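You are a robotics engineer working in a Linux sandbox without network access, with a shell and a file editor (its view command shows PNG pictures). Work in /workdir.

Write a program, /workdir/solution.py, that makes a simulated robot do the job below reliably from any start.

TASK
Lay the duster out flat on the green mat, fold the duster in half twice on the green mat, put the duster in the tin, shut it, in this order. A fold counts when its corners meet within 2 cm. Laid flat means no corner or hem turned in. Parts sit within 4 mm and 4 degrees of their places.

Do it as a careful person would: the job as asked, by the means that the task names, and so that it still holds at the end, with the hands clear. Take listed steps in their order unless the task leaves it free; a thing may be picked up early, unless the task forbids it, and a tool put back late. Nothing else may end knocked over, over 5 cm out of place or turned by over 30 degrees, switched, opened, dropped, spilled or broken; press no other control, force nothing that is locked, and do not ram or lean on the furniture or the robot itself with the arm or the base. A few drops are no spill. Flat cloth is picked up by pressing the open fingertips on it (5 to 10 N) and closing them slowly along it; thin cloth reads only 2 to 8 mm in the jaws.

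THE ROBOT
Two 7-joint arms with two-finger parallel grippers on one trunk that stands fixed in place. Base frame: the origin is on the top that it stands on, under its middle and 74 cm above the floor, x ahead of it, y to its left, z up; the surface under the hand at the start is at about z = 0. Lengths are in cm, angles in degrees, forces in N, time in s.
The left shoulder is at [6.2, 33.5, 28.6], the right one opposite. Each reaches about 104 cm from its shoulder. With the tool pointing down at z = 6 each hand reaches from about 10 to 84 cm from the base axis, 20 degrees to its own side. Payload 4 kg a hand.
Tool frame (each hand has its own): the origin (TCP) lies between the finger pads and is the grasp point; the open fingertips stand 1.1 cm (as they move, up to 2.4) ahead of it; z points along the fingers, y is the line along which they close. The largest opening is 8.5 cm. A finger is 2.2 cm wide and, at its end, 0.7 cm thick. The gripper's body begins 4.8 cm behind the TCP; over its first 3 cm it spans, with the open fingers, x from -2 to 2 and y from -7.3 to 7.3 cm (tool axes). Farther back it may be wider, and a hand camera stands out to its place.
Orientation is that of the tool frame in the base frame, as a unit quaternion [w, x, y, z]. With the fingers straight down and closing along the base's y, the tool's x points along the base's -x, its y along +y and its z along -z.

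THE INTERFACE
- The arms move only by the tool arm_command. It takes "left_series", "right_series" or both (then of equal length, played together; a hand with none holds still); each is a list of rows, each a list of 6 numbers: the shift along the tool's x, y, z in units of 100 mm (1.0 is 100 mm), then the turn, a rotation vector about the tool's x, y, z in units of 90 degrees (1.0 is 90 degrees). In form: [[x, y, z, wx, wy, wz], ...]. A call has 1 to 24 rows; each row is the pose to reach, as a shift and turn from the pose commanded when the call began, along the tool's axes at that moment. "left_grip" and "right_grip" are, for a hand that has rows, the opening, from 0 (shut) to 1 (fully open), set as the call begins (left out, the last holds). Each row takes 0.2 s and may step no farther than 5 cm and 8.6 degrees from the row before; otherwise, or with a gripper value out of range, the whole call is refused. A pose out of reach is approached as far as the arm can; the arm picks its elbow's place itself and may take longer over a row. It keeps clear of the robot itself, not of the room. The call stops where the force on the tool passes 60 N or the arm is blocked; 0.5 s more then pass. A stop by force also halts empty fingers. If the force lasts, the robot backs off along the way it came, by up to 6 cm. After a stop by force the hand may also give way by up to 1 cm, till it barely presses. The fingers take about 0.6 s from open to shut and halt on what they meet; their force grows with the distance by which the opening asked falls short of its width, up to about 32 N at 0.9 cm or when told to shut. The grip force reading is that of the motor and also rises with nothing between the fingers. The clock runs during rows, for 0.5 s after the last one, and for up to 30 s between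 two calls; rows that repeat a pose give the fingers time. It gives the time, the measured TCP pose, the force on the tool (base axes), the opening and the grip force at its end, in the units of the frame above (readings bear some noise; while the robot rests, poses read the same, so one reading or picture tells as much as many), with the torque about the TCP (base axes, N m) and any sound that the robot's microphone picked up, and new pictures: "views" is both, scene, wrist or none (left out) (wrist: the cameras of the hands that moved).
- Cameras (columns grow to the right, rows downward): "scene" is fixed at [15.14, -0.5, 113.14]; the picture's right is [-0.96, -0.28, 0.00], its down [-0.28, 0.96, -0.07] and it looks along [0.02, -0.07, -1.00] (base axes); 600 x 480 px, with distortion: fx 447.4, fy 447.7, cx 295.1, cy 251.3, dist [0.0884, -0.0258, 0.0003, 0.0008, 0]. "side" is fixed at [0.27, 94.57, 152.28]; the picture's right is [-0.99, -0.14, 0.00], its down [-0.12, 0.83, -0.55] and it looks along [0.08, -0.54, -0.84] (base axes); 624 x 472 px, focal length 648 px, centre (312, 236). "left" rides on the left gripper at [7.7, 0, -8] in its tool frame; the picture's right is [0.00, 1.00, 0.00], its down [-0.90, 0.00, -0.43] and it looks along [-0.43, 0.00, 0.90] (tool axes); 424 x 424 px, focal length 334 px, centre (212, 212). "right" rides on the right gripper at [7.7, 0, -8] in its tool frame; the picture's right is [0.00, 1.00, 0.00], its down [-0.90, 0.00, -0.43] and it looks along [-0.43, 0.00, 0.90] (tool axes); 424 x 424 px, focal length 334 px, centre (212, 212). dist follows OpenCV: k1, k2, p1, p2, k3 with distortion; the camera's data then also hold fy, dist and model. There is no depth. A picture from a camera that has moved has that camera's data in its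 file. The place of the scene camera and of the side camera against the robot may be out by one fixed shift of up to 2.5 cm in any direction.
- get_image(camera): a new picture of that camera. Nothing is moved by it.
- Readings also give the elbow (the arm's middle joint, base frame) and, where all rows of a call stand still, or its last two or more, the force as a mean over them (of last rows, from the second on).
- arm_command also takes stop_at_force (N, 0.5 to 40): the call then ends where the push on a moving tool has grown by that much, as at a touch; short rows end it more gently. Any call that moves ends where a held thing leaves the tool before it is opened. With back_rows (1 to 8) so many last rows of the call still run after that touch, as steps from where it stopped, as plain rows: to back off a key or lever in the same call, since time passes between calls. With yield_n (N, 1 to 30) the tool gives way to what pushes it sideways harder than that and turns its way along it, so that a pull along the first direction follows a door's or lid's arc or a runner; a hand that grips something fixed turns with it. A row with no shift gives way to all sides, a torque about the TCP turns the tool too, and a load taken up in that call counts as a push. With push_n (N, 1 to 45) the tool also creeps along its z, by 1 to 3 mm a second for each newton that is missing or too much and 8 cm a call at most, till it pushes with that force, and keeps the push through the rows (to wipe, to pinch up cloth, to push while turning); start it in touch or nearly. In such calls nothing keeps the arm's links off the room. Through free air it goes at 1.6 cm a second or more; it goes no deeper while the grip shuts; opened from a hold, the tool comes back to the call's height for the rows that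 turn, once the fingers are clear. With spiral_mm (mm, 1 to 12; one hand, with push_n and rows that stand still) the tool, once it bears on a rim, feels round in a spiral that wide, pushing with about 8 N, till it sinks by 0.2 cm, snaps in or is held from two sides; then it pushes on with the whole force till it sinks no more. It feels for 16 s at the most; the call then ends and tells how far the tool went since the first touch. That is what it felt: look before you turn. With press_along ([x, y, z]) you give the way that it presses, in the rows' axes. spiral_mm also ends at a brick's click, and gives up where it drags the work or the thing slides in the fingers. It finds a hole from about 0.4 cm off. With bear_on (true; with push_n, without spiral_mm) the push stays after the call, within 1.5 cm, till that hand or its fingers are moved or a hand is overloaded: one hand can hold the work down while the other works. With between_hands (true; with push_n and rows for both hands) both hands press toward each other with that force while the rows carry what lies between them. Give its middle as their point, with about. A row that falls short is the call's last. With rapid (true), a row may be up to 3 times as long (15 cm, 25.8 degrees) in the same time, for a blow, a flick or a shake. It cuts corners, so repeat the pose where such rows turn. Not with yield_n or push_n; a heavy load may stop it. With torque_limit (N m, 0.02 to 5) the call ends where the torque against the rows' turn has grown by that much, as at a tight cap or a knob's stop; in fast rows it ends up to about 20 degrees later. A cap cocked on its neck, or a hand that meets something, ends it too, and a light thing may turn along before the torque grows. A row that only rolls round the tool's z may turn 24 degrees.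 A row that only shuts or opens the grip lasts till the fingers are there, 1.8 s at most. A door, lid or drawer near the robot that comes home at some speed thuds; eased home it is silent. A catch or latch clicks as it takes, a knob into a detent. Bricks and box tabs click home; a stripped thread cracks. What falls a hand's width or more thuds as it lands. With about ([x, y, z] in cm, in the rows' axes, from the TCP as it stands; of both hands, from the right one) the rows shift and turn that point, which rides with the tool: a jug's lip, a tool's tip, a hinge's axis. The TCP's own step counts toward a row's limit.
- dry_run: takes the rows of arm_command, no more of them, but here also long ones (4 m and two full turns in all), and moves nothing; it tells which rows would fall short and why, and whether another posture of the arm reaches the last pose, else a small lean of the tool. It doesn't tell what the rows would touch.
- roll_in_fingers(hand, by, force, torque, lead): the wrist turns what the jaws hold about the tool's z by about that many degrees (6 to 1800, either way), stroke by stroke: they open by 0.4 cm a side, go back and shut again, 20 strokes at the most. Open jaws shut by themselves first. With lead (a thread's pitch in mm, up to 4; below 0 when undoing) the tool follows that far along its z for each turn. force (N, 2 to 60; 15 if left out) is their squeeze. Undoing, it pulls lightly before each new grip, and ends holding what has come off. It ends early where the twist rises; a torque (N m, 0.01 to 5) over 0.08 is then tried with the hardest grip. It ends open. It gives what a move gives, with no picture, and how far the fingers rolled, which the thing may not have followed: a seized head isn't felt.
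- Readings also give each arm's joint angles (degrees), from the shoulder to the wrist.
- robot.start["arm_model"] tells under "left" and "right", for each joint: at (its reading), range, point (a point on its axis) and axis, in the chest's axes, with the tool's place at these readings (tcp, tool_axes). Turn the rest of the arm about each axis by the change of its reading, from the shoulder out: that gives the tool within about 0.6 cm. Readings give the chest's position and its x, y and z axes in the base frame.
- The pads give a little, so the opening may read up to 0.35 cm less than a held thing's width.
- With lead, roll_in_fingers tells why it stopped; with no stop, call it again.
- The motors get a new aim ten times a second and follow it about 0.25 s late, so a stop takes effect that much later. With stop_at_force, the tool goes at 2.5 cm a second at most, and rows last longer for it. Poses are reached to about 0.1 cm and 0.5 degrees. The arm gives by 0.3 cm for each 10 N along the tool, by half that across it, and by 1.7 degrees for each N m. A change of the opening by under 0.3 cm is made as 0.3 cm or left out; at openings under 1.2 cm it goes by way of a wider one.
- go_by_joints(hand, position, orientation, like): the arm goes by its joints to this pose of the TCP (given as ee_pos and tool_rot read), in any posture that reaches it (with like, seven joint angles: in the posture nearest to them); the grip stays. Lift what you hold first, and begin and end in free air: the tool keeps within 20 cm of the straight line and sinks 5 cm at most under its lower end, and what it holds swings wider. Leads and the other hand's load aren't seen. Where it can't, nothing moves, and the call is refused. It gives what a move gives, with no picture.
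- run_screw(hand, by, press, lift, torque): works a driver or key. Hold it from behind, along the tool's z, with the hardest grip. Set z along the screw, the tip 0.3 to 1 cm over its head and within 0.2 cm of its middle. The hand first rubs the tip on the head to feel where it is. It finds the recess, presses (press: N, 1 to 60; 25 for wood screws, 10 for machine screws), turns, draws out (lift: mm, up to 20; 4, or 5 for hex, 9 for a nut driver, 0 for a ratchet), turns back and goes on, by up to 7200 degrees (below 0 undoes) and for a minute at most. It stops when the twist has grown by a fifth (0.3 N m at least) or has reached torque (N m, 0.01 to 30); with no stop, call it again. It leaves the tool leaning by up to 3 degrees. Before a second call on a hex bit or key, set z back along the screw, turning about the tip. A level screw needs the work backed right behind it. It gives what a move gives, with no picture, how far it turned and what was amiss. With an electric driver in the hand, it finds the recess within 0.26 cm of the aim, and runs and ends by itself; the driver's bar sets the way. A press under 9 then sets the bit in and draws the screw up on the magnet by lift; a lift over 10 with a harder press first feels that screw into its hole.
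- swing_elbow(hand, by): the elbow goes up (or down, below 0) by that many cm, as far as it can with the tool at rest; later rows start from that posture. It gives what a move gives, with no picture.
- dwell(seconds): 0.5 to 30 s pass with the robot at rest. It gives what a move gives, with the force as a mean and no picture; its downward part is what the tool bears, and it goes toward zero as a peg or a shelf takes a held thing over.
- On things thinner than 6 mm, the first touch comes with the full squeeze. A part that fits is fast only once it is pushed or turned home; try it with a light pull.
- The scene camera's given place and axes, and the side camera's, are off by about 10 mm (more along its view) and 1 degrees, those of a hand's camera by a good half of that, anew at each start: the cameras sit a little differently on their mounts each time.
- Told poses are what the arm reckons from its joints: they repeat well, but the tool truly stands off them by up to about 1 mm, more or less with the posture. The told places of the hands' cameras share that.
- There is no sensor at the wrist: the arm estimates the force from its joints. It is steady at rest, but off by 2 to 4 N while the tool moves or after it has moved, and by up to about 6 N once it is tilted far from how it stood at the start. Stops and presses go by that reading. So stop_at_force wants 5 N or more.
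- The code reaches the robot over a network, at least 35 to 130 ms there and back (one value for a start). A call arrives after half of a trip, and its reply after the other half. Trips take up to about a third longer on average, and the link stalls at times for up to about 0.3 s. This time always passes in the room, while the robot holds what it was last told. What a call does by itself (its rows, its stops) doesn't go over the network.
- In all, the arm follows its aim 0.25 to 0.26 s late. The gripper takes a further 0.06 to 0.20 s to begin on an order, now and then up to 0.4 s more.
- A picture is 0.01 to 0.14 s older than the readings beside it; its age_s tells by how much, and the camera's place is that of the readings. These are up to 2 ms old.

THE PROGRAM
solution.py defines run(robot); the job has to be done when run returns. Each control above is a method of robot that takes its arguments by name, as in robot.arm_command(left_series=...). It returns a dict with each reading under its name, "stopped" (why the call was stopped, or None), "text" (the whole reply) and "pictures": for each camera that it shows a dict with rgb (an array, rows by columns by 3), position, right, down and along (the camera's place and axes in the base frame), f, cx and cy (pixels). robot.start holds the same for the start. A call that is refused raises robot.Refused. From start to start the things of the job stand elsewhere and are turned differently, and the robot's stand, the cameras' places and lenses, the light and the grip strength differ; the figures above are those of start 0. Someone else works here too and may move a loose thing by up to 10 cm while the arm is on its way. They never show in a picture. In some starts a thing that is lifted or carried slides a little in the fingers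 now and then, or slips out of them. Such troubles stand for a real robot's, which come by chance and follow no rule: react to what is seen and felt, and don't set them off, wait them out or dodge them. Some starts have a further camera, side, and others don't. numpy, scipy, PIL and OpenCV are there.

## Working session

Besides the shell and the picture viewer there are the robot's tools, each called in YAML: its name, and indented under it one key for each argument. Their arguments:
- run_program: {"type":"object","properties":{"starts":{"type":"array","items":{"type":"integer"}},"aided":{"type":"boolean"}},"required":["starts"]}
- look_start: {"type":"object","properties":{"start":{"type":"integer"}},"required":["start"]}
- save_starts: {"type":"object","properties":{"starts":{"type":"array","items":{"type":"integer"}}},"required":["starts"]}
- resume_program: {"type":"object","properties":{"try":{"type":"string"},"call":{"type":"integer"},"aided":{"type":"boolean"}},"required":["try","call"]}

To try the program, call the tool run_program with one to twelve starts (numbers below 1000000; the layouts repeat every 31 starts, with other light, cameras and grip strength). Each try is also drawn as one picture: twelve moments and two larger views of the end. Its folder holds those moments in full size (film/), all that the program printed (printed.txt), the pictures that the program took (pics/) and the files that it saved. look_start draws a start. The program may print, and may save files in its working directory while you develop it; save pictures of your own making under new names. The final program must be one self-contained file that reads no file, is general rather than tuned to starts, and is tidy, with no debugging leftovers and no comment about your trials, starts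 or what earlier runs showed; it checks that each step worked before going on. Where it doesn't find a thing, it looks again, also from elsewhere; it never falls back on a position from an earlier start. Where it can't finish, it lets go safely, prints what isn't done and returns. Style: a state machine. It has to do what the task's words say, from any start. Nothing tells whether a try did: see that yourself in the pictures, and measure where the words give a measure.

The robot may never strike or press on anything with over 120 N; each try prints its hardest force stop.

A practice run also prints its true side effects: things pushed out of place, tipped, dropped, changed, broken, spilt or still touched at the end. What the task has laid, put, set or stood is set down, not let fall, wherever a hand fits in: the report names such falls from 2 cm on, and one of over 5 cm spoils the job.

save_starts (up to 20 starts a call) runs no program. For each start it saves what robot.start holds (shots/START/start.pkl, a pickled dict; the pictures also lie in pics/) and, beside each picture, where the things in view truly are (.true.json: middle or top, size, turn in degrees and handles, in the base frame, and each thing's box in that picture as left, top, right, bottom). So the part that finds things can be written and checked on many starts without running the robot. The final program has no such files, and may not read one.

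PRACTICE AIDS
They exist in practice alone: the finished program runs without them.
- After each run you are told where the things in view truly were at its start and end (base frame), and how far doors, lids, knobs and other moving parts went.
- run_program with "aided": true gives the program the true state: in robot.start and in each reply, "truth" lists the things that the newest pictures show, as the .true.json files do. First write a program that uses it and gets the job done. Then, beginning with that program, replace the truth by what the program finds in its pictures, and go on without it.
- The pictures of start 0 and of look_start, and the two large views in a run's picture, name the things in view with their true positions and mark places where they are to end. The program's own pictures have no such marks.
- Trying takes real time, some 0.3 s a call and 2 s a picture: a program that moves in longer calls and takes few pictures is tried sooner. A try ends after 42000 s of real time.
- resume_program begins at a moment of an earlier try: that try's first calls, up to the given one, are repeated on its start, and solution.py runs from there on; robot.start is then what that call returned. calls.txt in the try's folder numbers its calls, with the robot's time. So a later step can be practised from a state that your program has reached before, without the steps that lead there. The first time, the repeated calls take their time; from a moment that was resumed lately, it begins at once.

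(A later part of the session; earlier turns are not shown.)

```bash
cd /workdir && cat dev/flat.py dev/main.py
```

```text
# ---------------------------------------------------------------- laying flat

POSTS = (((6, 33), 4.7), ((0, 0), 5.4), ((6, -33), 4.7))
# The edge that the fingers hold ends so far ahead of them.
FLOP = 4.5
# Distance before the end and height of the hands on their way down; the lower hem first skims the table.
LAY_PATH = ((32, 30), (31, 24.8), (26, 23.2), (21, 20), (15, 15), (8, 9), (2.5, 4.2), (0, 2.0))
# Places against the mat's middle, each with the height at which hanging cloth passes it.
DRAG_PATH = (((6, -22), 38), ((9, -10), 25), ((15, 1), 13), ((16.7, 15), 4.5))


def spare(sheet, mat):
    """How far (cm) a sheet lies inside the mat and off the robot's feet."""
    feet = [sheet.outside(np.array(centre)) - radius for centre, radius in POSTS]
    return min(0.5 - mat.outside(sheet.corners()).max(), *feet)


def resting_place(sheet, mat):
    """The place on the mat that has room for a sheet and takes the least turning."""
    def cost(v):
        room = min(spare(Rect(v[:2], v[2], sheet.size), mat), 1.5)
        return ((v[2] - sheet.yaw) / 40)**2 + dist(v[:2], sheet.centre) / 200 - room

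    starts = [np.r_[mat.centre, sheet.yaw + turn] for turn in (-30, 0, 30)]
    fits = [minimize(cost, v, method="Nelder-Mead", options={"initial_simplex": v + np.eye(4, 3) * 3, "xatol": 0.05})
            for v in starts]
    v = min(fits, key=lambda fit: fit.fun).x
    return Rect(v[:2], v[2], sheet.size)


class Spreader:
    """Opens the duster and places it on the mat."""

    def __init__(self, hands):
        self.hands, self.arms, self.scene = hands, hands.arms, hands.scene

    def trail(self, hand, inward, hanging):
        """Draws the cloth that one hand holds over the mat, so that it trails behind and opens."""
        start = self.arms.where(hand)
        route, place, facing = [start + UP * max((38 if hanging else 4) - start[2], 0)], start[:2], inward
        for spot, z in DRAG_PATH[0 if hanging else 1:]:
            spot = self.scene.mat.at(*spot)
            facing = nearest(heading(place - spot) if len(route) > hanging else self.scene.mat.yaw - 105, facing)
            yaw = start[3] + facing - inward
            route.append(pose(spot, z if hanging else 4.5, yaw + roll_excess(hand, spot, yaw)))
            place = spot
        self.hands.carry({hand: route + [route[-1] + pose(3.5 * unit(facing), -3.3, 0)]})
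        self.arms.hold([hand], 2, grip={hand: 3.0})
        self.hands.lift(hand)

    def drag(self, outline, attempt):
        """Takes the duster by one point and trails it: flat where it lies before the mat, else hanging."""
        mat, tin = self.scene.mat, self.scene.tin
        way = unit(mat.yaw + 75)
        tips = outline.tips + [outline.farthest(heading(way) + turn) for turn in (0, -90, 180, 90)]
        hanging = attempt > 1 or (outline.centre - mat.centre) @ way > -15 or tin.outside(outline.rim).min() < 0.5
        if tin.outside(outline.centre) < 0:
            tips = [Tip(tin.centre - ON_TOP.depth * unit(tin.yaw), tin.yaw, 0)]
            self.scene.mind(self.scene.lid)
        plans = []
        for tip in tips:
            later = [(mat.at(*DRAG_PATH[-1][0]), nearest(mat.yaw - 97 - tip.inward, 0))]
            hand, p, cost = self.hands.nearer_hand(tip, ON_TOP, later, "left")
            plans.append((cost - 3 * tip.quality - (0 if hanging else tip.place @ way), hand, p, tip))
        plans.sort(key=lambda plan: plan[0])
        _, hand, p, tip = plans[attempt % 2 if hanging and len(plans) > 1 else 0]
        self.scene.park(OTHER[hand])
        self.hands.take(hand, p, tip, ON_TOP, outline)
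        self.trail(hand, tip.inward, hanging)
        self.scene.mind(tin, self.scene.lid)
        self.scene.duster = mat.at(11, -2)

    def plan_lay(self, outline, gentle, skip):
        """A pair of tips to lift the duster by: the best but for skip, or None if there is none."""
        tips = outline.tips + [outline.farthest(direction) for direction in range(0, 360, 45)]
        lines = []
        for right, left in product(tips, repeat=2):
            line = left.place - right.place
            along, length = nearest(heading(line), 45), np.linalg.norm(line)
            if 12 < length < SIDE + 2 and -55 < along < 130:
                side = np.sign(cross(line, outline.centre - right.place))
                askew = nearest(np.array([right.inward - side * 45, left.inward - side * 135]), along) - along
                merit = (right.quality + 0.1) * (left.quality + 0.1) * np.exp(-askew @ askew / 60**2)
                lines.append((merit * min(length / SIDE, 1)**2 * (1 if side > 0 else 0.3), along, {"left": left, "right": right}))
        plans = []
        for merit, along, tips in sorted(lines, key=lambda line: -line[0])[:8]:
            pinches, later, sheet = {}, {}, self.laying_place()
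            for hand, side in zip(HANDS, (1, -1)):
                off = nearest(along + 90 + side * 90 - tips[hand].inward, 0)
                square = tips[hand].quality > 0.3 and 15 < abs(off) < 85 and not gentle
                pinches[hand] = AT_CORNER._replace(askew=45 * np.sign(off)) if square else ON_TOP._replace(askew=off)
                later[hand] = [(sheet.at(side * (12.8 - pinches[hand].aside), SIDE / 2), sheet.yaw - along + off - pinches[hand].askew)]
            pair = Pair(self.hands, tips, pinches, later)
            if pair.cost < 14:
                plans.append((merit * np.exp(-pair.cost / 8), pair))
        return sorted(plans, key=lambda plan: -plan[0])[skip % len(plans)][1] if plans else None

    def laying_place(self):
        """Where both hands have room to lay the duster down: over the mat's far edge."""
        return Rect(self.scene.mat.at(8, -3.5), self.scene.mat.yaw + 14, SIDE)

    def lay(self, outline, pair):
        """Lifts the duster by two tips till it hangs, stretches it and trails it down."""
        sheet, along = self.laying_place(), pair.along
        pair.take(outline)
        taut = SIDE - 0.8 - sum(pinch.aside for pinch in pair.pinches.values())
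        pair.span = min(pair.span, taut - 4)
        pair.go([(pair.middle, 5, pair.along, 0)])
        for hand in HANDS:
            pair.yaws[hand] += nearest(along - pair.tips[hand].inward - pair.pinches[hand].askew, 0, 180) + pair.along - along
        stops = [(sheet.at(0, SIDE / 2 - FLOP - before), z, sheet.yaw, 0) for before, z in LAY_PATH]
        pair.go([(pair.middle, 20, pair.along, 0), (sheet.at(2, -12), 34, sheet.yaw, 0)])
        pair.stretch(taut)
        pair.go(stops[:1])
        pair.go(stops[1:], step=1.8)
        pair.release(5.0)
        self.scene.duster = sheet.centre

    def tug(self, outline, tip, shift, turn=0.0, curl=0.0):
        """Slides a tip along under the pressing fingertips, then strokes outward over what curls up there."""
        arms, end = self.arms, tip.place + shift + PRESSING.depth * unit(tip.inward + turn)
        hand, p, _ = self.hands.nearer_hand(tip, PRESSING, [(end, turn)], "right")
        self.scene.park(OTHER[hand])
        self.hands.compare(self.hands.hover(hand, p, PRESSING.opening), outline)
        push = arms.bear_on(hand, p, PRESSING.opening, PRESSING.push) + PRESSING.push
        rows = arms.steer({hand: turned(arms.where(hand), end, turn)}, fixed_end=False)
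        arms.press(hand, arms.trace(rows, 1.5, 6)[hand], push)
        if curl:
            raised = arms.where(hand) + 0.75 * UP
            stroke = arms.trace({hand: [raised, raised - pose((PRESSING.depth + curl) * unit(tip.inward), 0, 0)]}, 0.9)
            arms.play({hand: stroke[hand][:1 + np.cumprod(arms.margin(stroke)[1:] > 0.8).sum()]})
        self.hands.lift(hand)
        self.scene.duster = outline.centre + shift / 2

    def smooth(self, outline, sheet, tips, skip):
        """Draws the duster out where it falls shortest, at a corner or at the middle of a side."""
        tips = tips + [Tip(outline.rim_toward(outline.centre, way), way + 180, 0) for way in sheet.yaw + np.arange(0, 360, 90)]
        short = np.repeat([DIAGONAL, SIDE], 4) / 2 - [dist(tip.place, outline.centre) for tip in tips]
        across = short + short[[2, 3, 0, 1, 6, 7, 4, 5]]
        costs = [self.hands.nearer_hand(tip, PRESSING, (), "right")[2] / 4 + 0.3 * unit(tip.inward)[1] for tip in tips]
        k = np.argsort(costs - across - short / 2)[skip % len(tips)]
        self.tug(outline, tips[k], -across[k] * unit(tips[k].inward), curl=np.clip(across[k], 0.5, 3))

    def place(self, outline, sheet, tips):
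        """Slides the flat duster wholly onto the mat, by the corner that has the longest way out."""
        goal = resting_place(sheet, self.scene.mat)
        shifts = goal.corners() - [tip.place for tip in tips]
        k = np.argmin([shift @ unit(tip.inward) - np.linalg.norm(shift) / 2 for shift, tip in zip(shifts, tips)])
        self.tug(outline, tips[k], shifts[k], goal.yaw - sheet.yaw)


# ---------------------------------------------------------------- the job

MOST_STEPS = 48
LEFT_TO_DO = {"find_things": 0, "make_room": 0, "spread": 0, "fold_once": 1, "fold_twice": 1, "check_folds": 1,
              "put_back": 2, "stow": 2, "check_tin": 2, "shut": 3, "check_lid": 3}
STEPS = ("laying the duster flat on the mat", "folding it twice", "putting it in the tin", "shutting the tin")


class Job:
    """The state machine. Each state looks whether the step before it has worked, acts, and names the next."""

    def __init__(self, robot):
        self.robot, self.arms = robot, Arms(robot)
        self.eyes = Eyes(robot, self.arms)
        self.scene = Scene(self.arms, self.eyes)
        self.hands = Hands(self.arms, self.eyes, self.scene)
        self.spreader = Spreader(self.hands)
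        self.tin_moves = self.drags = self.lays = self.tugs = self.idle = self.troubles = 0
        self.least_flaw = np.inf
        self.flat = self.tin_home = None
        self.pressed_home = False

    def run(self):
        state = "find_things"
        for _ in range(MOST_STEPS):
            try:
                state, self.troubles = getattr(self, state)(), 0
            except (Trouble, self.robot.Refused) as trouble:
                print(f"{state}: {trouble}")
                self.troubles += 1
                self.let_go()
                state = "spread" if state == "fold_once" else state
            if state == "done":
                return
        print("Not done:", ", ".join(STEPS[LEFT_TO_DO[state]:]))

    def let_go(self):
        """Sets down whatever the hands still hold and takes them clear."""
        arms = self.arms
        try:
            for hand in HANDS:
                if not arms.holds(hand):
                    arms.hold([hand], 1, grip={hand: max(arms.width(hand), 2.5)})
                    if arms.where(hand)[2] < 8:
                        self.hands.lift(hand)
            holding = [hand for hand in HANDS if arms.holds(hand)]
            if len(holding) == 1 and arms.where(holding[0])[2] > 8 and arms.width(holding[0]) < 2:
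                self.scene.park(OTHER[holding[0]])
                self.spreader.trail(holding[0], self.scene.mat.yaw - 105, hanging=True)
            elif holding:
                arms.move({hand: arms.where(hand) * (1 - UP) + 1.5 * UP for hand in holding}, step=0.5, stop_at_force=5)
                arms.hold(holding, 2, grip={hand: arms.width(hand) + 2.2 for hand in holding})
                self.hands.lift(*holding)
        except (Trouble, self.robot.Refused):
            arms.hold(HANDS, 2, grip=dict.fromkeys(HANDS, 4.0))
        self.scene.mind(*(box for box in (self.scene.tin, self.scene.lid) if box))

    def start_over(self):
        self.least_flaw, self.tugs, self.lays = np.inf, 0, self.lays + 2
        return "make_room"

    def shift_tin(self, zones, worth):
        """Moves the tin out of some zones, as near its own place as they allow; False if it may stay."""
        scene = self.scene
        scene.measure(scene.tin)
        self.tin_home = self.tin_home or Rect(scene.tin.centre, scene.tin.yaw, TIN_SIDE)
        goal, gain = free_place(scene.tin, self.tin_home, scene.lid, zones)
        self.tin_moves = self.tin_moves + 1 if gain > worth and self.tin_moves < 3 else 0
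        if self.tin_moves:
            move_tin(self.arms, scene, goal)
        return self.tin_moves > 0

    def find_things(self):
        self.arms.set_posture("right", PARK["right"])
        self.scene.find_mat()
        self.scene.find_boxes()
        return "make_room"

    def make_room(self):
        mat = self.scene.mat
        zones = [Rect(mat.at(5, -2), mat.yaw, mat.size + [10, 12]), Rect(mat.at(0, -30), mat.yaw, (28, 24))]
        return "make_room" if self.shift_tin(zones, 12) else "spread"

    def spread(self):
        spreader, mat, outline = self.spreader, self.scene.mat, self.scene.find_duster()
        sheet = outline.fit((SIDE, SIDE))
        tips = outline.corner_tips(sheet)
        share, (slack, bulge) = outline.share(sheet), outline.flaws(tips)
        flaw = max(slack, 1.4 * bulge, 40 * (0.985 - share))
        self.idle = self.idle + 1 if flaw > self.least_flaw - 0.15 else 0
        self.least_flaw, self.tugs = min(flaw, self.least_flaw), self.tugs + 1
        placed = spare(sheet, mat) > -0.4 - 0.15 * self.tugs
        allowed = 3.2 if self.idle >= 3 else min(1.0 + 0.15 * (self.lays + self.tugs) + 1.0 * (not placed), 3.2)
        if flaw < allowed and placed:
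            self.flat = outline, tips
            return "fold_once"
        if flaw < allowed and self.tugs < 12:
            self.least_flaw = np.inf
            spreader.place(outline, sheet, tips)
        elif flaw < 7.5 and bulge < 2.9 and self.idle < (3 if flaw < 3.2 else 2) and self.tugs < 10:
            spreader.smooth(outline, sheet, tips, self.idle + self.troubles)
        else:
            self.least_flaw, self.tugs = np.inf, 0
            heaped = outline.centre[1] < mat.centre[1] - 22 or self.scene.tin.outside(outline.centre) < 0
            pair = None if heaped else spreader.plan_lay(outline, self.lays > 0 and share < 0.62, self.troubles)
            if pair:
                self.lays += 1
                spreader.lay(outline, pair)
            else:
                self.drags += 1
                spreader.drag(outline, self.drags - 1)
        return "spread"

    def fold_once(self):
        self.tugs = 0
        fold_sheet(self.hands, *self.flat)
        return "fold_twice"

    def folded_shape(self, outline, length):
        """The rectangle that the duster fills when folded to a length, or None where its corners do not meet."""
        shape = outline.fit((FOLDED, length))
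        short, over = outline.misfit(shape)
        return shape if short < 2.2 and over < 1.5 else None

    def fold_twice(self):
        mat, outline = self.scene.mat, self.scene.find_duster()
        strip = outline.fit((SIDE, FOLDED)).facing(mat.yaw + 90)
        short, over = outline.misfit(strip)
        if strip.size[0] < SIDE or mat.outside(strip.corners()).max() > 2.5 or over > 2 or short > 5.5 - self.tugs:
            return self.start_over()
        if short > 1.6 + self.tugs / 2:
            self.tugs += 1
            straighten_strip(self.spreader, outline, strip)
            return "fold_twice"
        fold_strip(self.hands, outline, strip)
        return "check_folds"

    def check_folds(self):
        return "put_back" if self.folded_shape(self.scene.find_duster(), FOLDED) else self.start_over()

    def put_back(self):
        return "put_back" if self.shift_tin([Rect(self.scene.duster, self.scene.mat.yaw, FOLDED + 3)], 3) else "stow"

    def stow(self):
        outline = self.scene.find_duster()
        packet = self.folded_shape(outline, FOLDED)
        if packet is None:
            return self.start_over()
        stow_packet(self.hands, outline, packet.facing(self.scene.mat.yaw - 90))
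        return "check_tin"

    def check_tin(self):
        sight = self.scene.measure(self.scene.tin)
        return "shut" if lies_in_tin(sight, self.scene.tin) else self.start_over()

    def shut(self):
        self.scene.measure(self.scene.lid)
        self.pressed_home = put_lid_on(self.arms, self.scene)
        return "check_lid"

    def check_lid(self):
        tin, lid, knob = self.scene.tin, self.scene.lid, self.scene.find_knob()
        if self.pressed_home and dist(knob, tin.centre) < 1.2:
            return "done"
        self.pressed_home = False
        if tin.outside(knob) < TIN_SIDE / np.sqrt(2) and dist(knob, lid.centre) > 3:
            take_lid_off(self.arms, self.scene, knob)
            return "check_lid"
        lid.centre = knob
        return "check_tin"


def run(robot):
    Job(robot).run()
```

```bash
cd /workdir && cat dev/arms.py dev/cloth.py
```

```text
# ---------------------------------------------------------------- arms

MIRROR = {"left": np.ones(7), "right": np.array([-1, 1, -1, 1, -1, 1, -1])}
JOINT_LIMITS = np.array([175, 126, 175, 145, 175, 117, 175])
ELBOW_ROOM = 14.0
SWING_HEIGHT = 16.0


def step_tilt(step, opening):
    """The tilt at which one fingertip stands higher than the other by a step."""
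    return np.degrees(step / (opening + FINGER))


class Trouble(Exception):
    """A step did not go as planned."""


class Arms:
    """Moves both hands through poses given in the base frame."""

    def __init__(self, robot):
        self.robot, self.reading = robot, robot.start
        self.boxes, self.shut = [], dict.fromkeys(HANDS, False)

    def tcp(self, hand):
        w, x, y, z = self.reading[hand + "_tool_rot"]
        return np.array(self.reading[hand + "_ee_pos"], float), Rot.from_quat([x, y, z, w]).as_matrix()

    def width(self, hand):
        return self.reading[hand + "_grip_width"]

    def holds(self, hand):
        """Whether the fingers are shut on something."""
        return self.shut[hand] and self.width(hand) > 0.015

    def force(self, hand):
        return np.array(self.reading[hand + "_wrist_force"], float)

    def angles(self, hand):
        return self.reading[hand + "_joint angles"] * MIRROR[hand]

    def where(self, hand):
        """The hand's pose, with its yaw counted the way the last joint has turned."""
        place, rot = self.tcp(hand)
        p = pose(place + TCP_TO_TIP * rot[:, 2], place[2] + TCP_TO_TIP * rot[2, 2], 0,
                 np.degrees(np.arccos(np.clip(-rot[2, 2], -1, 1))), heading(-rot[:, 2]))
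        p[3] = heading((lean_matrix(p[None])[0].T @ rot)[:, 0])
        p[3] += 360 * np.round((posture(hand, p)[0][0, 6] - self.angles(hand)[6]) / 360)
        return p

    def balls(self, hand):
        return arm_balls(hand, self.where(hand), self.reading[hand + "_elbow"])

    def trace(self, routes, step=3.5, turn=7.5):
        """Evenly spaced poses from where the hands are through their waypoints."""
        ways = {h: [self.where(h)] + list(np.atleast_2d(r)) for h, r in routes.items()}
        legs = max(map(len, ways.values()))
        ways = np.array([w + w[-1:] * (legs - len(w)) for w in ways.values()])
        rows = []
        for a, b in zip(ways.swapaxes(0, 1)[:-1], ways.swapaxes(0, 1)[1:]):
            lean = np.linalg.norm(np.vstack([a, b])[:, 4:], axis=1).max()
            spin = np.linalg.norm((b - a)[:, 3:], axis=1).max() * (1 + lean / 220)
            shift = np.linalg.norm((b - a)[:, :3], axis=1).max() + TCP_TO_TIP * np.radians(spin) / 2
            n = int(np.ceil(max(shift / step, spin / turn, 1)))
            rows += [a + (b - a) * k / n for k in range(1, n + 1)]
        return dict(zip(routes, np.array(rows).swapaxes(0, 1)))

    def series(self, hand, poses):
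        place, rot = self.tcp(hand)
        places, rots = frames(poses)
        turns = Rot.from_matrix(rot.T @ rots).as_rotvec(degrees=True)
        return np.c_[(places - place) @ rot / 10, turns / 90].tolist()

    def play(self, rows, grip=None, views="none", **options):
        """Runs rows of poses, in as many calls as they need; False if a call was stopped."""
        count = len(next(iter(rows.values())))
        self.shut.update({h: opening == 0 for h, opening in (grip or {}).items()})
        for part in np.array_split(np.arange(count), -(-count // 24)):
            call = {h + "_series": self.series(h, r[part]) for h, r in rows.items()}
            call.update({h + "_grip": opening / FULL_OPENING for h, opening in (grip or {}).items()})
            self.reading = self.robot.arm_command(views=views if part[-1] == count - 1 else "none", **call, **options)
            stopped = self.reading["stopped"] or ""
            self.shut.update({h: False for h in rows if "thing left the tool" in stopped and h + " hand" in stopped})
            if stopped or "out of reach" in self.reading["text"]:
                return False
        return True

    def move(self, routes, step=3.5, turn=7.5, **options):
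        return self.play(self.trace(routes, step, turn), **options)

    def hold(self, hands, rows, **options):
        return self.play({h: np.tile(self.where(h), (rows, 1)) for h in hands}, **options)

    def margin(self, rows):
        """Smallest gap (cm) along rows of poses; near joint limits count as small gaps."""
        balls = {h: arm_balls(h, rows[h]) if h in rows else self.balls(h) for h in HANDS}
        gaps = [ball_gap(balls["left"], balls["right"])]
        for hand, poses in rows.items():
            gaps += [clearance(hand, poses, self.boxes), 1 + joint_margin(hand, poses) / 3]
        return np.min(gaps, axis=0)

    def steer(self, routes, fixed_end=True, step=2.5):
        """Poses along the routes, with the hands leaned and turned where they lack room."""
        plain = {h: np.vstack([self.where(h), r]) for h, r in self.trace(routes, step, 7.5).items()}
        rows = dict(plain)
        for mind_other in (False, True):
            for hand in rows:
                other = arm_balls(OTHER[hand], rows[OTHER[hand]]) if OTHER[hand] in rows else self.balls(OTHER[hand])
                if OTHER[hand] in rows and not mind_other:
                    other = None
                if room_for(hand, rows[hand], self.boxes, other)[2:].min(initial=np.inf) < SAFE_GAP - 0.7:
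                    rows[hand] = swerve(hand, plain[hand], self.boxes, other, fixed_end)
        return {h: r[1:] for h, r in rows.items()}

    def set_posture(self, hand, p):
        """Takes the arm to pose p with its elbow straight up."""
        place, rot = frames(p)
        angles = posture(hand, p)[0][0] * MIRROR[hand]
        x, y, z, w = Rot.from_matrix(rot[0]).as_quat()
        self.reading = self.robot.go_by_joints(hand=hand, position=place[0].tolist(),
                                               orientation=[float(w), float(x), float(y), float(z)],
                                               like=angles.tolist())

    def touch(self, hand, p, force=5):
        """Lowers a hand toward pose p till it meets something; False if it meets nothing."""
        return not self.move({hand: p}, step=0.5, stop_at_force=force)

    def press(self, hand, poses, push, **options):
        """Runs rows of poses with the hand pushing straight down."""
        return self.play({hand: np.array(poses)}, push_n=float(np.clip(push, 2, 40)),
                         press_along=(-self.tcp(hand)[1][2]).tolist(), **options)

    def bear_on(self, hand, p, opening, push):
        """Sets the fingertips on what lies at pose p; gives the force reading that stands for no push."""
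        self.move({hand: [p + 4 * UP, p + UP]}, step=2.5, grip={hand: opening})
        zero = np.clip(self.force(hand)[2], -1, 4)
        self.touch(hand, p - 1.6 * UP)
        self.press(hand, [self.where(hand)] * 2, zero + push)
        return zero

    def pinch(self, hand, p, opening, push, inward=None, layers=0.0):
        """Presses the open fingertips down at pose p and closes them along what they stand on.

        If inward is given, the finger on that side pins the layers and the other pushes their edges up to it.
        """
        def close(width, force, shift, tilt=0.0):
            change = np.r_[shift, 0, 0, -tilt * across]
            self.press(hand, [self.where(hand) + change] * 3, zero + force, grip={hand: width})

        zero, across, stages = self.bear_on(hand, p, opening, push), np.zeros(2), 1
        if inward is not None:
            across, stages = unit(inward), round((opening - 1.4) / 0.7)
        widths = np.linspace(opening, 1.4, stages + 1)
        for width, tilt in zip(widths[1:], np.diff(step_tilt(layers, widths))):
            close(width, push, across * (opening - 1.4) / stages / 2, tilt)
        close(0.5, 4, 0.3 * across)
        close(0, 3, 0.15 * unit(p[3]))
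        self.hold([hand], 1)
        self.move({hand: self.where(hand) + 0.6 * UP})
        return self.holds(hand)

    def glide(self, routes, fixed_end=True, step=3.5, **options):
        """Moves along routes with the hands leaned as they need; a way without room is refused."""
        rows = self.trace(self.steer(routes, fixed_end, step), 4.4, 7.9)
        if self.margin(rows)[2:].min(initial=np.inf) < -1.0:
            raise Trouble("there is no room for the arms")
        return self.play(rows, **options)

    def strain(self, hand, poses):
        """Whether the elbow would come near a wall along poses, and whether it would stray from being straight up."""
        angles, elbows = foresee(hand, self.angles(hand), poses)
        _, lift, roll, *_ = angles[-1]
        return (min(box.gap(elbows).min() for box in self.boxes) < ELBOW_ROOM,
                abs(roll) > np.clip(25 + 1.5 * lift, 25, 70) or (abs(angles) > JOINT_LIMITS - 2).any())

    def swing(self, hand, goal, **options):
        """Takes an empty hand to a pose by the arm's joints, which sets the elbow straight again."""
        def room(stops):
            centres, radii = swept_balls(hand, np.vstack([self.angles(hand), posture(hand, stops)[0]]))
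            gaps = [(box.gap(centres) - radii).min() for box in self.boxes]
            return min(2.0, *gaps, *room_for(hand, stops, self.boxes, self.balls(OTHER[hand]))[:-1])

        start = self.where(hand)
        if start[2] < SWING_HEIGHT - 1:
            self.glide({hand: start + UP * (SWING_HEIGHT - start[2])}, fixed_end=False)
        end = goal + UP * max(SWING_HEIGHT - goal[2], 0)
        middle = (self.where(hand) + end) / 2
        stops = max([[end]] + [[middle + pose((x, 0), z, 0), end] for z in (4, 14) for x in (0, 8, -8)], key=room)
        if room(stops) < 0:
            return False
        try:
            for stop in stops:
                self.set_posture(hand, stop)
        except self.robot.Refused:
            return False
        return self.glide({hand: goal}, **options)

    def way(self, hand, goal, height=11.0):
        """Rows from a hand to a pose, over what stands on the table and round the robot."""
        start = self.where(hand)
        near = dist(start[:2], goal[:2]) < 7
        rise, drop = (p + UP * max(0 if near else height - p[2], 0) for p in (start, goal))
        middle, best = (rise + drop) / 2, None
        for x, y, z in ((0, 0, 0), (10, 0, 6), (20, 0, 8), (10, -12, 6), (10, 12, 6), (0, 0, 16)):
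            route = [rise, middle + [x, y, z, 0, 0, 0], drop, goal]
            route = [b for a, b in zip([start] + route, route) if dist(a, b) > 0.01] or [goal]
            rows = self.trace(self.steer({hand: route}, step=4.0), 4.4, 7.9)
            gaps = self.margin(rows)
            merit = gaps[1:].min(initial=SAFE_GAP) - min(gaps[0], gaps[-1], SAFE_GAP)
            if best is None or merit > best[0]:
                best = merit, rows if gaps[1:].min(initial=SAFE_GAP) > -1.0 else None
            if merit > -1.2:
                break
        return best[1]

    def travel(self, hand, goal, **options):
        """Takes an empty hand to a pose."""
        rows = self.way(hand, goal)
        if rows and not any(self.strain(hand, rows[hand])) and self.play(rows, **options):
            return
        if not self.swing(hand, goal, **options):
            rows = self.way(hand, goal)
            if not rows or self.strain(hand, rows[hand])[0] or not self.play(rows, **options):
                raise Trouble(f"the {hand} hand does not get through")


# ---------------------------------------------------------------- the duster's outline

SIDE = 27.8
DIAGONAL = 39.1
FOLDED = SIDE / 2 + 0.2
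RIM_STEP = 0.1


class Tip:
    """A point of the outline that juts out; quality tells how much it looks like a plain corner."""

    def __init__(self, place, inward, quality):
        self.place, self.inward, self.quality = place, inward, quality


def line_through(points):
    """Middle of points and their direction, from the first to the last."""
    middle = points.mean(0)
    along = np.linalg.svd(points - middle, full_matrices=False)[2][0]
    return middle, along * np.sign(along @ (points[-1] - points[0]))


def cross(a, b):
    return a[..., 0] * b[..., 1] - a[..., 1] * b[..., 0]


class Outline(Chart):
    """The duster as seen from above: its rim, anticlockwise in even steps, and its tips."""

    def __init__(self, sights, centre, reach, z=0.3):
        super().__init__(sights, "yellow", centre, reach, RIM_STEP, z)
        self.keep_largest(RIM_STEP)
        self.tips, self.open = [], np.zeros(len(self.rim), bool)
        if self.area > 4:
            rim = gaussian_filter1d(self.rim[::-1], 1.5, axis=0, mode="wrap")
            walked = np.r_[0, np.linalg.norm(np.diff(rim, axis=0), axis=1).cumsum()]
            self.rim = np.c_[tuple(np.interp(np.arange(0, walked[-1], RIM_STEP), walked, c) for c in rim.T)]
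            self.open = self.read(cv2.erode(np.uint8(self.seen | self.mask), self.disc(0.4), borderValue=0), self.rim) > 0
            self.centre = self.xy[self.mask].mean(0)
            self.find_tips()

    def stretch(self, first, last):
        return np.arange(first, last) % len(self.rim)

    def find_tips(self):
        before, after = self.rim - np.roll(self.rim, 12, 0), np.roll(self.rim, -12, 0) - self.rim
        turn = np.degrees(np.arctan2(cross(before, after), (before * after).sum(1)))
        for i in np.flatnonzero((turn > 32) & (turn == maximum_filter1d(turn, 25, mode="wrap"))):
            if not self.open[self.stretch(i - 20, i + 20)].all():
                continue
            (a, to_tip), (b, away) = (line_through(self.rim[self.stretch(i + k, i + k + 17)]) for k in (-21, 5))
            angle = 180 - np.degrees(np.arctan2(cross(to_tip, away), to_tip @ away))
            apex = a + to_tip * cross(b - a, away) / max(cross(to_tip, away), 0.2)
            blunt = np.linalg.norm(self.rim[self.stretch(i - 5, i + 6)] - apex, axis=1).min()
            quality = np.exp(-((angle - 88) / 26)**2 - (max(blunt - 0.2, 0) / 0.3)**2)
            self.tips.append(Tip(apex if blunt < 0.4 else self.rim[i], heading(away - to_tip), quality))

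    def fit(self, size):
        """The rectangle of a size whose sides follow most of the outline without cutting through it."""
        rim, half = self.rim[self.open | (self.open.sum() < 30)][::3], np.asarray(size) / 2
        tries = []
        for yaw in range(0, 180, 2):
            axes = np.array([unit(yaw), unit(yaw + 90)])
            along = self.rim @ axes.T
            tries += [Rect(np.array(c) @ axes, yaw, size) for c in product(*zip(along.min(0) + half, along.max(0) - half))]
        gaps = np.array([rect.outside(rim) for rect in tries])
        best = tries[(np.exp(-(gaps / 0.5)**2) - 2 * (gaps > 0.8)).sum(1).argmax()]
        v = least_squares(lambda v: Rect(v[:2], v[2], size).outside(rim), np.r_[best.centre, best.yaw],
                          loss="cauchy", f_scale=0.3, max_nfev=20).x
        return Rect(v[:2], v[2], size)

    def tip_near(self, place, within):
        """The most corner-like tip near a place, if there is one."""
        return max((t for t in self.tips if dist(t.place, place) < within), key=lambda t: t.quality, default=None)

    def corner_tips(self, rect):
        """The tips at a rectangle's corners; where none is seen, the corner or the outline's nearest point stands in."""
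        tips = []
        for k, corner in enumerate(rect.corners()):
            tip, gaps = self.tip_near(corner, 3.5), np.linalg.norm(self.rim - corner, axis=1)
            place = tip.place if tip else self.rim[gaps.argmin()] if self.open[gaps.argmin()] else corner
            tips.append(Tip(place, rect.yaw + 225 + 90 * k, tip.quality + 0.01 if tip else 0))
        return tips

    def share(self, rect):
        """The duster's area against a rectangle's, counting what is hidden of the rectangle as covered."""
        hidden = ~self.seen & ~self.mask & (rect.outside(self.xy) < 0)
        return (self.area + hidden.sum() * self.cell**2) / rect.size.prod()

    def farthest(self, direction):
        """The point of the outline that lies farthest in a direction."""
        place = self.rim[(self.rim @ unit(direction)).argmax()]
        return Tip(place, heading(self.centre - place), 0)

    def rim_toward(self, place, direction):
        """Where a line from a place inside the outline leaves it."""
        offsets = self.rim - place
        return self.rim[(offsets @ unit(direction) / np.linalg.norm(offsets, axis=1)).argmax()]

    def misfit(self, rect):
        """How far (cm) the outline falls short of a rectangle at the most, and how far it juts out of it."""
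        gaps = rect.outside(self.rim[self.open])
        return -gaps.min(initial=0), gaps.max(initial=0)

    def flaws(self, tips):
        """By how much (cm) the diagonals between four tips fall short, and the outline bulges beyond them."""
        corners = np.array([tip.place for tip in tips])
        sides = np.roll(corners, -1, 0) - corners
        beyond = cross(self.rim[self.open][:, None] - corners, sides) / np.maximum(np.linalg.norm(sides, axis=1), 1)
        return DIAGONAL - np.linalg.norm(corners[:2] - corners[2:], axis=1).min(), beyond.max(initial=0)

    def differs(self, earlier):
        """Whether this outline, as far as it is seen, is not where an earlier one was."""
        rims = [self.rim[self.open][::5], earlier.rim[earlier.open][::5]]
        rims[1] = rims[1][self.read(cv2.erode(np.uint8(self.seen), self.disc(1.0)), rims[1]) > 0]
        rims[0] = rims[0][earlier.read(cv2.erode(np.uint8(earlier.seen), self.disc(1.0)), rims[0]) > 0]
        if not len(self.rim):
            return True
        gaps = np.hstack([np.linalg.norm(a[:, None] - b[::3], axis=-1).min(1) for a, b in zip(rims, (earlier.rim, self.rim))])
        return len(gaps) > 0 and np.mean(gaps > 1.5) > 0.35
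```

```bash
cd /workdir && cat dev/tin.py dev/st7.py dev/x3.py dev/spy.py
```

```text
# ---------------------------------------------------------------- the tin

# Distance before the end, height and lean of the hand while it draws the hanging packet in over the tin's rim.
STOW_PATH = ((19, 19, 0), (18.5, 15, 0), (13, 13.5, 0), (8, 10, 0), (3, 5.8, -6), (0, 3, -14), (0, 1.6, -16))
KNOB_GRIP = 1.7
SEATED = 4.3


def free_place(tin, home, lid, zones):
    """The place nearest to home where the tin is out of some zones, and how much better it is than its own."""
    def overlap(box, other):
        return max(1 - min(other.outside(box.rim()).min(), box.outside(other.corners()).min()), 0)

    def cost(box):
        between = Rect((box.centre + tin.centre) / 2, (box.yaw + tin.yaw) / 2, TIN_SIDE)
        return (dist(box.centre, home.centre) + abs(box.yaw - yaw) / 6
                + 12 * sum(overlap(box, zone) for zone in zones)
                + 200 * (sum(overlap(box, solid) for solid in (lid, *ROOM[:2])) + overlap(between, lid)))

    yaw = nearest(home.yaw, tin.yaw, 90)
    shifts = product(range(-6, 25, 2), range(-26, 9, 2), (0, nearest(zones[0].yaw - yaw, 0, 90)))
    best = min((Rect(home.centre + [x, y], yaw + turn, TIN_SIDE, TIN_HEIGHT) for x, y, turn in shifts), key=cost)
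    return best, cost(tin) - cost(best)


def move_tin(arms, scene, goal):
    """Takes the tin by a wall and sets it down at goal."""
    hand, tin = "right", scene.tin
    turn, reach = goal.yaw - tin.yaw, (TIN_SIDE - TIN_WALL) / 2
    out = tin.yaw + np.repeat([0, 90, 180, 270], 2)
    poses = unwound(hand, [pose(tin.centre + reach * unit(a), 2.2, a + side) for a, side in zip(out, [90, -90] * 4)])
    ends = np.array([turned(p, goal.centre + reach * unit(a + turn), turn) for a, p in zip(out, poses)])
    room = np.minimum(room_for(hand, poses, ROOM), room_for(hand, ends, ROOM))
    best = (np.minimum(room, 5) - abs(poses[:, 3] - arms.where(hand)[3]) / 200).argmax()
    p, end = poses[best], ends[best]
    arms.travel(hand, p + 5 * UP, grip={hand: 3.6})
    if arms.move({hand: p}, step=1.0, stop_at_force=8):
        arms.hold([hand], 2, grip={hand: 0})
    if arms.holds(hand):
        arms.move({hand: [p + 1.2 * UP, end + 1.2 * UP]}, step=1.5, turn=5)
        arms.touch(hand, arms.where(hand) - 1.6 * UP, 6)
        tin.centre, tin.yaw = goal.centre + (arms.where(hand) - end)[:2], goal.yaw
    arms.hold([hand], 2, grip={hand: 3.0})
    arms.move({hand: arms.where(hand) + 9 * UP})


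def take_packet(hands, outline, packet):
    """Pinches the folded duster at the middle of its second fold; gives how much of it that takes up."""
    hands.scene.park("left")
    hands.take_layers("right", packet.centre, packet.yaw + 180, AT_PACKET, outline)
    return AT_PACKET.depth + AT_PACKET.opening / 2


def stow_packet(hands, outline, packet):
    """Lifts the folded duster by its second fold and draws it into the tin."""
    def route(way):
        end = tin.centre + last * unit(way)
        return [pose(end - before * unit(way), z, way + grip, lean, way) for before, z, lean in STOW_PATH]

    scene, arms, tin, hand = hands.scene, hands.arms, hands.scene.tin, "right"
    last = min(FOLDED / 2 + 0.7 - take_packet(hands, outline, packet), 4.2)
    p = arms.where(hand)
    grip = nearest(90, p[3] - packet.yaw, 180)
    hands.carry({hand: [pose(p[:2] - back * unit(packet.yaw), z, p[3]) + [0, 0, 0, 0, *(share * p[4:])]
                        for back, z, share in ((1, 5, 0.7), (3, 11, 0.3), (3, 19, 0))]})
    scene.mind(scene.lid)
    scene.duster = tin.centre
    way = min(nearest(tin.yaw + np.arange(0, 360, 90), packet.yaw),
              key=lambda way: ((way - packet.yaw) / 120)**2 + max(3 - room_for(hand, route(way), arms.boxes).min(), 0))
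    for _ in range(3):
        way, aim = nearest(tin.yaw, way, 90), tin.centre
        hands.carry({hand: pose(aim - 4 * unit(way), 19, way + grip)})
        if scene.follow(tin, [hands.eyes.snap(hand)]) > 0.2 and dist(tin.centre, aim) < 2:
            break
    way = nearest(tin.yaw, way, 90)
    hands.carry({hand: route(way)[:2]})
    hands.carry({hand: route(way)[2:]}, step=1.2, stop_at_force=12)
    arms.move({hand: [arms.where(hand) + pose(1.2 * unit(way), 0.3, 0)] * 3}, grip={hand: arms.width(hand) + 2.4})
    hands.lift(hand)
    scene.mind(tin, scene.lid)


def lies_in_tin(sight, tin):
    """Whether the duster is seen inside the tin, with nothing of it on or over the rim."""
    chart = Chart([sight], "yellow", tin.centre, 16, 0.15, z=TIN_HEIGHT, blue_hides=False)
    depth = tin.outside(chart.xy[chart.mask])
    inside, over = ((depth < -TIN_WALL).sum() * chart.cell**2, (depth > -TIN_WALL / 2).sum() * chart.cell**2)
    return inside > 80 and over < 0.6


def take_knob(arms, scene, knob, above, yaws, goal, turn=0.0):
    """Comes down on the lid's knob from a height and grips it, with the hand that has most room up to goal."""
    yaws, leans = np.array(list(product(yaws, range(-20, 21, 5)))).T
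    heights = KNOB_GRIP + 1.1 * np.sin(np.radians(abs(leans)))
    plans = []
    for hand in HANDS:
        poses = unwound(hand, [pose(knob, z, yaw, lean, yaw) for z, yaw, lean in zip(heights, yaws, leans)])
        ends = np.array([turned(p, goal, turn) for p in poses]) + SEATED * UP
        room = np.min([room_for(hand, q, ROOM) for q in (poses, (poses + ends) / 2, ends)], axis=0)
        cost = (2 * np.maximum(2 - room, 0)**2 + (leans / 10)**2 + 3 * (hand == "left")
                + abs(poses[:, 3] - arms.where(hand)[3]) / 200)
        plans.append((cost.min(), hand, poses[cost.argmin()]))
    _, hand, p = min(plans, key=lambda plan: plan[0])
    scene.park(OTHER[hand])
    arms.travel(hand, p + above * UP, grip={hand: 5.6})
    if arms.touch(hand, p, 7):
        arms.move({hand: arms.where(hand) + 0.4 * UP})
    arms.hold([hand], 2, grip={hand: 0})
    if arms.width(hand) < 2:
        leave_knob(arms, hand)
        raise Trouble("the lid's knob does not come into the fingers")
    return hand


def leave_knob(arms, hand):
    arms.hold([hand], 2, grip={hand: 5.6})
    arms.move({hand: arms.where(hand) + 8 * UP})


def set_lid_down(arms, hand, place, turn=0.0):
    """Takes the lid, if it is still held, to a free place and sets it down there."""
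    lifted = arms.where(hand) * (1 - UP) + max(arms.where(hand)[2] + 1.5, KNOB_GRIP + SEATED + 3) * UP
    over = turned(lifted, place, turn)
    if arms.holds(hand) and arms.move({hand: [lifted, over]}, step=2.5, turn=5):
        arms.touch(hand, over * (1 - UP) + (KNOB_GRIP - 1.2) * UP, 9)


def put_lid_on(arms, scene):
    """Takes the lid by its knob and presses it onto the tin; True if it went home, else it is taken back."""
    tin, lid = scene.tin, scene.lid
    turn = nearest(tin.yaw - lid.yaw, 0, 90)
    hand = take_knob(arms, scene, lid.centre, 4, range(0, 360, 15), tin.centre, turn)
    start = arms.where(hand)
    seat = turned(start, tin.centre, turn) + SEATED * UP
    carried = arms.move({hand: [start + (SEATED + 1.8) * UP, seat + 1.8 * UP]}, step=2.5, turn=5)
    zero = np.clip(arms.force(hand)[2], -4, 4)
    home = carried and arms.touch(hand, seat - 0.9 * UP, 6) and abs(arms.where(hand)[2] - seat[2]) < 0.25
    if home:
        arms.press(hand, [arms.where(hand)] * 3, zero + 10)
    else:
        set_lid_down(arms, hand, lid.centre, -turn)
    leave_knob(arms, hand)
    return home


def take_lid_off(arms, scene, knob):
    """Takes a lid that lies askew on the tin, or leans on it, back to where it lay before."""
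    tin = scene.tin
    slope = heading([tin.outside(knob + step) - tin.outside(knob - step) for step in np.eye(2)])
    hand = take_knob(arms, scene, knob, 9, slope + np.add.outer([0, 180], [-15, 0, 15]).ravel(), scene.lid.centre)
    set_lid_down(arms, hand, scene.lid.centre)
    leave_knob(arms, hand)

STARTS=[int(s) for s in '125 126 128 129 135 139 140 141 143 144 145 146'.split()]
def idx(): return STARTS.index(startno()) if startno() in STARTS else startno()%12
LIMIT.update(t=900,real=3700)
_begin=begin
def begin(robot):
    global AT_PACKET,AT_CREASE,RAISE_ASIDE,RAISE_PATH,LOWER_PATH
    AT_PACKET=AT_PACKET._replace(opening=[5.2,6.2][idx()%2])
    v=idx()%3
    if v==1:
        AT_CREASE=AT_CREASE._replace(depth=.8,opening=3.2); RAISE_ASIDE=1.3
        RAISE_PATH=((2.3,1.4,2.5,.3),(2.8,1.7,4.1,.65),(3.5,2.2,5.5,1)); LOWER_PATH=((2.8,1.8,4.4,1),(2.3,1.4,2.6,1))
    if v==2:
        RAISE_ASIDE=.3
        RAISE_PATH=((2.8,.6,2.5,.3),(3.2,1.2,4.3,.65),(3.7,1.8,6.,1)); LOWER_PATH=((3.2,1.2,4.6,1),(2.7,.6,2.6,1))
    return _begin(robot)
_take_packet=take_packet
def take_packet(hands,outline,packet):
    note('>> S%d'%(idx()%2)); return _take_packet(hands,outline,packet)
watch(None,'straighten_strip',True)
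_p2=Arms.play
def play2(self,rows,*a,**k):
    if LIMIT.get('look')==2 and VIEWS and not a and 'views' not in k and list(rows)==['right'] and rows['right'][-1][2]<8 and 'push_n' not in k: k['views']='wrist'
    return _p2(self,rows,*a,**k)
Arms.play=play2
def looking(name,level):
    f=getattr(Job,name)
    def g(self):
        LIMIT['look']=level; note('>> V aside',RAISE_ASIDE,'layers',AT_CREASE.opening)
        try: return f(self)
        finally: LIMIT['look']=0
    setattr(Job,name,g)
looking('fold_twice',2); looking('stow',1)
_so=Job.start_over
def start_over(self):
    print('START OVER')
    if self.arms.reading['time']>450: raise Enough
    return _so(self)
Job.start_over=start_over
if os.environ.get('V')=='2':
    def run(robot):
        job=begin(robot); job.find_things(); job.make_room(); job.scene.duster=np.array([24,15.]); job.fold_twice(); job.scene.duster=np.array([24,22.])
        job.robot._r.poly=Rect((24.7,22),0,14.2).corners(); job.put_back(); job.stow()

import os, sys, traceback, builtins
ROBOT=None; VIEWS=not os.environ.get('V')
def startno(): return int(os.getcwd().split('start')[-1])
def note(*a): ROBOT.note(*a)
def print(*a): builtins.print(*a); note('PRINT',*a)
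def fmt(v):
    if isinstance(v,Rect): return f'R({v.centre.round(2).tolist()} {v.yaw:.1f} {v.size.round(1).tolist()} t{v.top:.1f})'
    if isinstance(v,Tip): return f'Tip({v.place.round(1).tolist()} {v.inward:.0f} q{v.quality:.2f})'
    if isinstance(v,Outline): return f'Outline(a{v.area/784:.3f} open{v.open.mean() if len(v.open) else 0:.2f} {fmt(v.tips)})'
    if isinstance(v,Pair): return f'Pair(c{v.cost:.1f} along{v.along:.0f} {fmt(v.tips)} {fmt(v.poses)})'
    if isinstance(v,np.ndarray): return str(v.round(1).tolist())
    if isinstance(v,(list,tuple)): return '['+' '.join(fmt(x) for x in v)+']'
    if isinstance(v,dict): return '{'+' '.join(f'{k}:{fmt(x)}' for k,x in v.items())+'}'
    if isinstance(v,(float,np.floating)): return f'{v:.2f}'
    if isinstance(v,(str,int,bool,np.bool_,type(None))): return str(v)
    return '.'
def watch(owner,name,before=False):
    f=globals()[name] if owner is None else getattr(owner,name)
    def g(*a,**k):
        if before: note('>>',name,fmt([x for x in a if not isinstance(x,Outline)]))
        r=f(*a,**k)
        if not before: note('==',name,fmt([x for x in a if not isinstance(x,Outline)]),'->',fmt(r))
        return r
    if owner is None: globals()[name]=g
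    else: setattr(owner,name,staticmethod(g) if isinstance(owner.__dict__[name],staticmethod) else g)
_play=Arms.play
def play(self,rows,*a,**k):
    m=self.margin(rows)
    if len(m)>6 or m.min()<1: self.robot.note('  margin',m.min().round(1),'at',m.argmin(),'of',len(m),{h:np.round(r[-1]).tolist() for h,r in rows.items()})
    if m.min()<0.5 and os.environ.get('V'):
        for i in range(len(m)):
            if m[i]<0.5: builtins.print(self.robot.n+1,i,m[i].round(1),[(h[0],rows[h][i].round().astype(int).tolist(),float(clearance(h,rows[h][i],self.boxes).round(1)[0]),int(joint_margin(h,rows[h][i])[0])) for h in rows])
    if (len(rows)==2 or LIMIT.get('look') and self.holds(next(iter(rows)))) and not a and 'views' not in k and 'push_n' not in k and VIEWS: k['views']='both'
    return _play(self,rows,*a,**k)
Arms.play=play
def dump(job,state):
    sc=job.scene
    _pk.dump(dict(state=state,gains=job.eyes.gains,fixes=job.eyes.fixes,shut=job.arms.shut,duster=sc.duster,
        rects={k:getattr(sc,k) and vars(getattr(sc,k)) for k in('mat','tin','lid')},
        home=job.tin_home and vars(job.tin_home),job={k:v for k,v in vars(job).items() if isinstance(v,(int,bool))}),open(f'state{job.robot.n:03d}.pk','wb'))
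def load(job,path):
    d=_pk.load(open(path,'rb')); sc=job.scene
    job.eyes.gains,job.eyes.fixes,job.arms.shut,sc.duster=d['gains'],d['fixes'],d['shut'],d['duster']
    for k,v in d['rects'].items(): setattr(sc,k,v and Rect(**v))
    vars(job).update(d['job']); job.tin_home=d['home'] and Rect(**d['home']); sc.mind(sc.tin,sc.lid); dump(job,d['state']); return d['state']
class Enough(BaseException): pass
LIMIT=dict(t=900,real=4500)
def staged(name):
    f=getattr(Job,name)
    def g(self):
        if self.arms.reading['time']-self.robot.start['time']>LIMIT['t'] or _tm.time()-self.robot.t0>LIMIT['real']: raise Enough
        note('STATE',name,'after call',self.robot.n,'t',self.arms.reading['time']); dump(self,name)
        if os.environ.get('V'): builtins.print('STATE',name,self.robot.n,self.arms.reading['time'])
        return f(self)
    setattr(Job,name,g)
for _n in LEFT_TO_DO: staged(_n)
for _o,_n in ((Outline,'misfit'),(Outline,'flaws'),(Outline,'differs'),(Scene,'follow'),(Scene,'find_duster'),(Spreader,'plan_lay'),(Hands,'hover'),(Arms,'pinch'),
              (None,'free_place'),(None,'lies_in_tin'),(None,'put_lid_on'),(Scene,'find_knob'),(None,'knob_in'),(None,'resting_place')): watch(_o,_n)
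for _o,_n in ((Spreader,'drag'),(Spreader,'lay'),(Spreader,'tug'),(Spreader,'smooth'),(Spreader,'place'),(Spreader,'trail'),(Pair,'take'),(Pair,'stretch'),(Pair,'release'),(Hands,'take'),(Hands,'scoop'),(None,'move_tin'),(None,'take_lid_off'),(Job,'let_go')): watch(_o,_n,True)
def begin(robot):
    global ROBOT
    ROBOT=Spy(robot); return Job(ROBOT)
def guarded(f,*a):
    try: f(*a)
    except Enough: print('ENOUGH')
    except Exception: print(traceback.format_exc())
def run(robot): guarded(begin(robot).run)


import pickle as _pk, time as _tm
class Spy:
    def __init__(s,r):
        s._r=r; s.start=r.start; s.Refused=r.Refused; s.n=0; s.t0=_tm.time(); s.f=open('log.txt','w'); s.truth={}; s._keep(r.start)
    def note(s,*a): s.f.write(' '.join(map(str,a))+'\n'); s.f.flush()
    def _keep(s,r):
        for t in r.get('truth',[]) or []: s.truth[t['name']]=t if 'centre' in t else s.truth.get(t['name'],t)
        if r.get('pictures'):
            d=dict(r); d['pictures']={c:dict(p,rgb=cv2.imencode('.png',p['rgb'])[1]) for c,p in r['pictures'].items()}
            _pk.dump(d,open(f'r{s.n:03d}.pkl','wb'))
            for t in r.get('truth',[]) or []:
                if t['name'][:3]=='tin' and 'centre' in t: s.note('    B',t['name'],t['centre'],t['yaw'],t['tilt'])
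                if t['name']=='duster': s.note('    T',t['own_corners'],'top',t['top_z'],'open',t['lies_open'],{k:v for k,v in t.items() if k not in('name','own_corners','top_z','lies_open','corners','box','centre')} or '')
    def __getattr__(s,name):
        def f(**k):
            s.n+=1
            try: r=getattr(s._r,name)(**k)
            except s.Refused as e: s.note(s.n,name,'REFUSED',e); raise
            o={a:b for a,b in k.items() if not a.endswith('series') and a not in('press_along','orientation','like') and b!='none'}
            s.note(s.n,name[:4],f"t={r.get('time')} real={_tm.time()-s.t0:.0f}",o,(r.get('stopped') or '')[:110], r['text'][:300] if name=='dry_run' else [l for l in r['text'].split('\n') if 'reach' in l or not l.startswith(('time','left','right','chest')) and 'stopped' not in l] or '')
            for h in HANDS:
                if (h+'_series' in k or k.get('hand')==h) and h+'_ee_pos' in r:
                    s.note('   ',h[0],r[h+'_ee_pos'],'F',r[h+'_wrist_force'],*(('M',r[h+'_wrist_torque']) if 'push_n' in k else ()),'w',r[h+'_grip_width'],r[h+'_finger_force'],'q',[round(x) for x in r[h+'_joint angles']],'e',[round(x) for x in r[h+'_elbow']])
            s._keep(r)
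            return r
        return f
```

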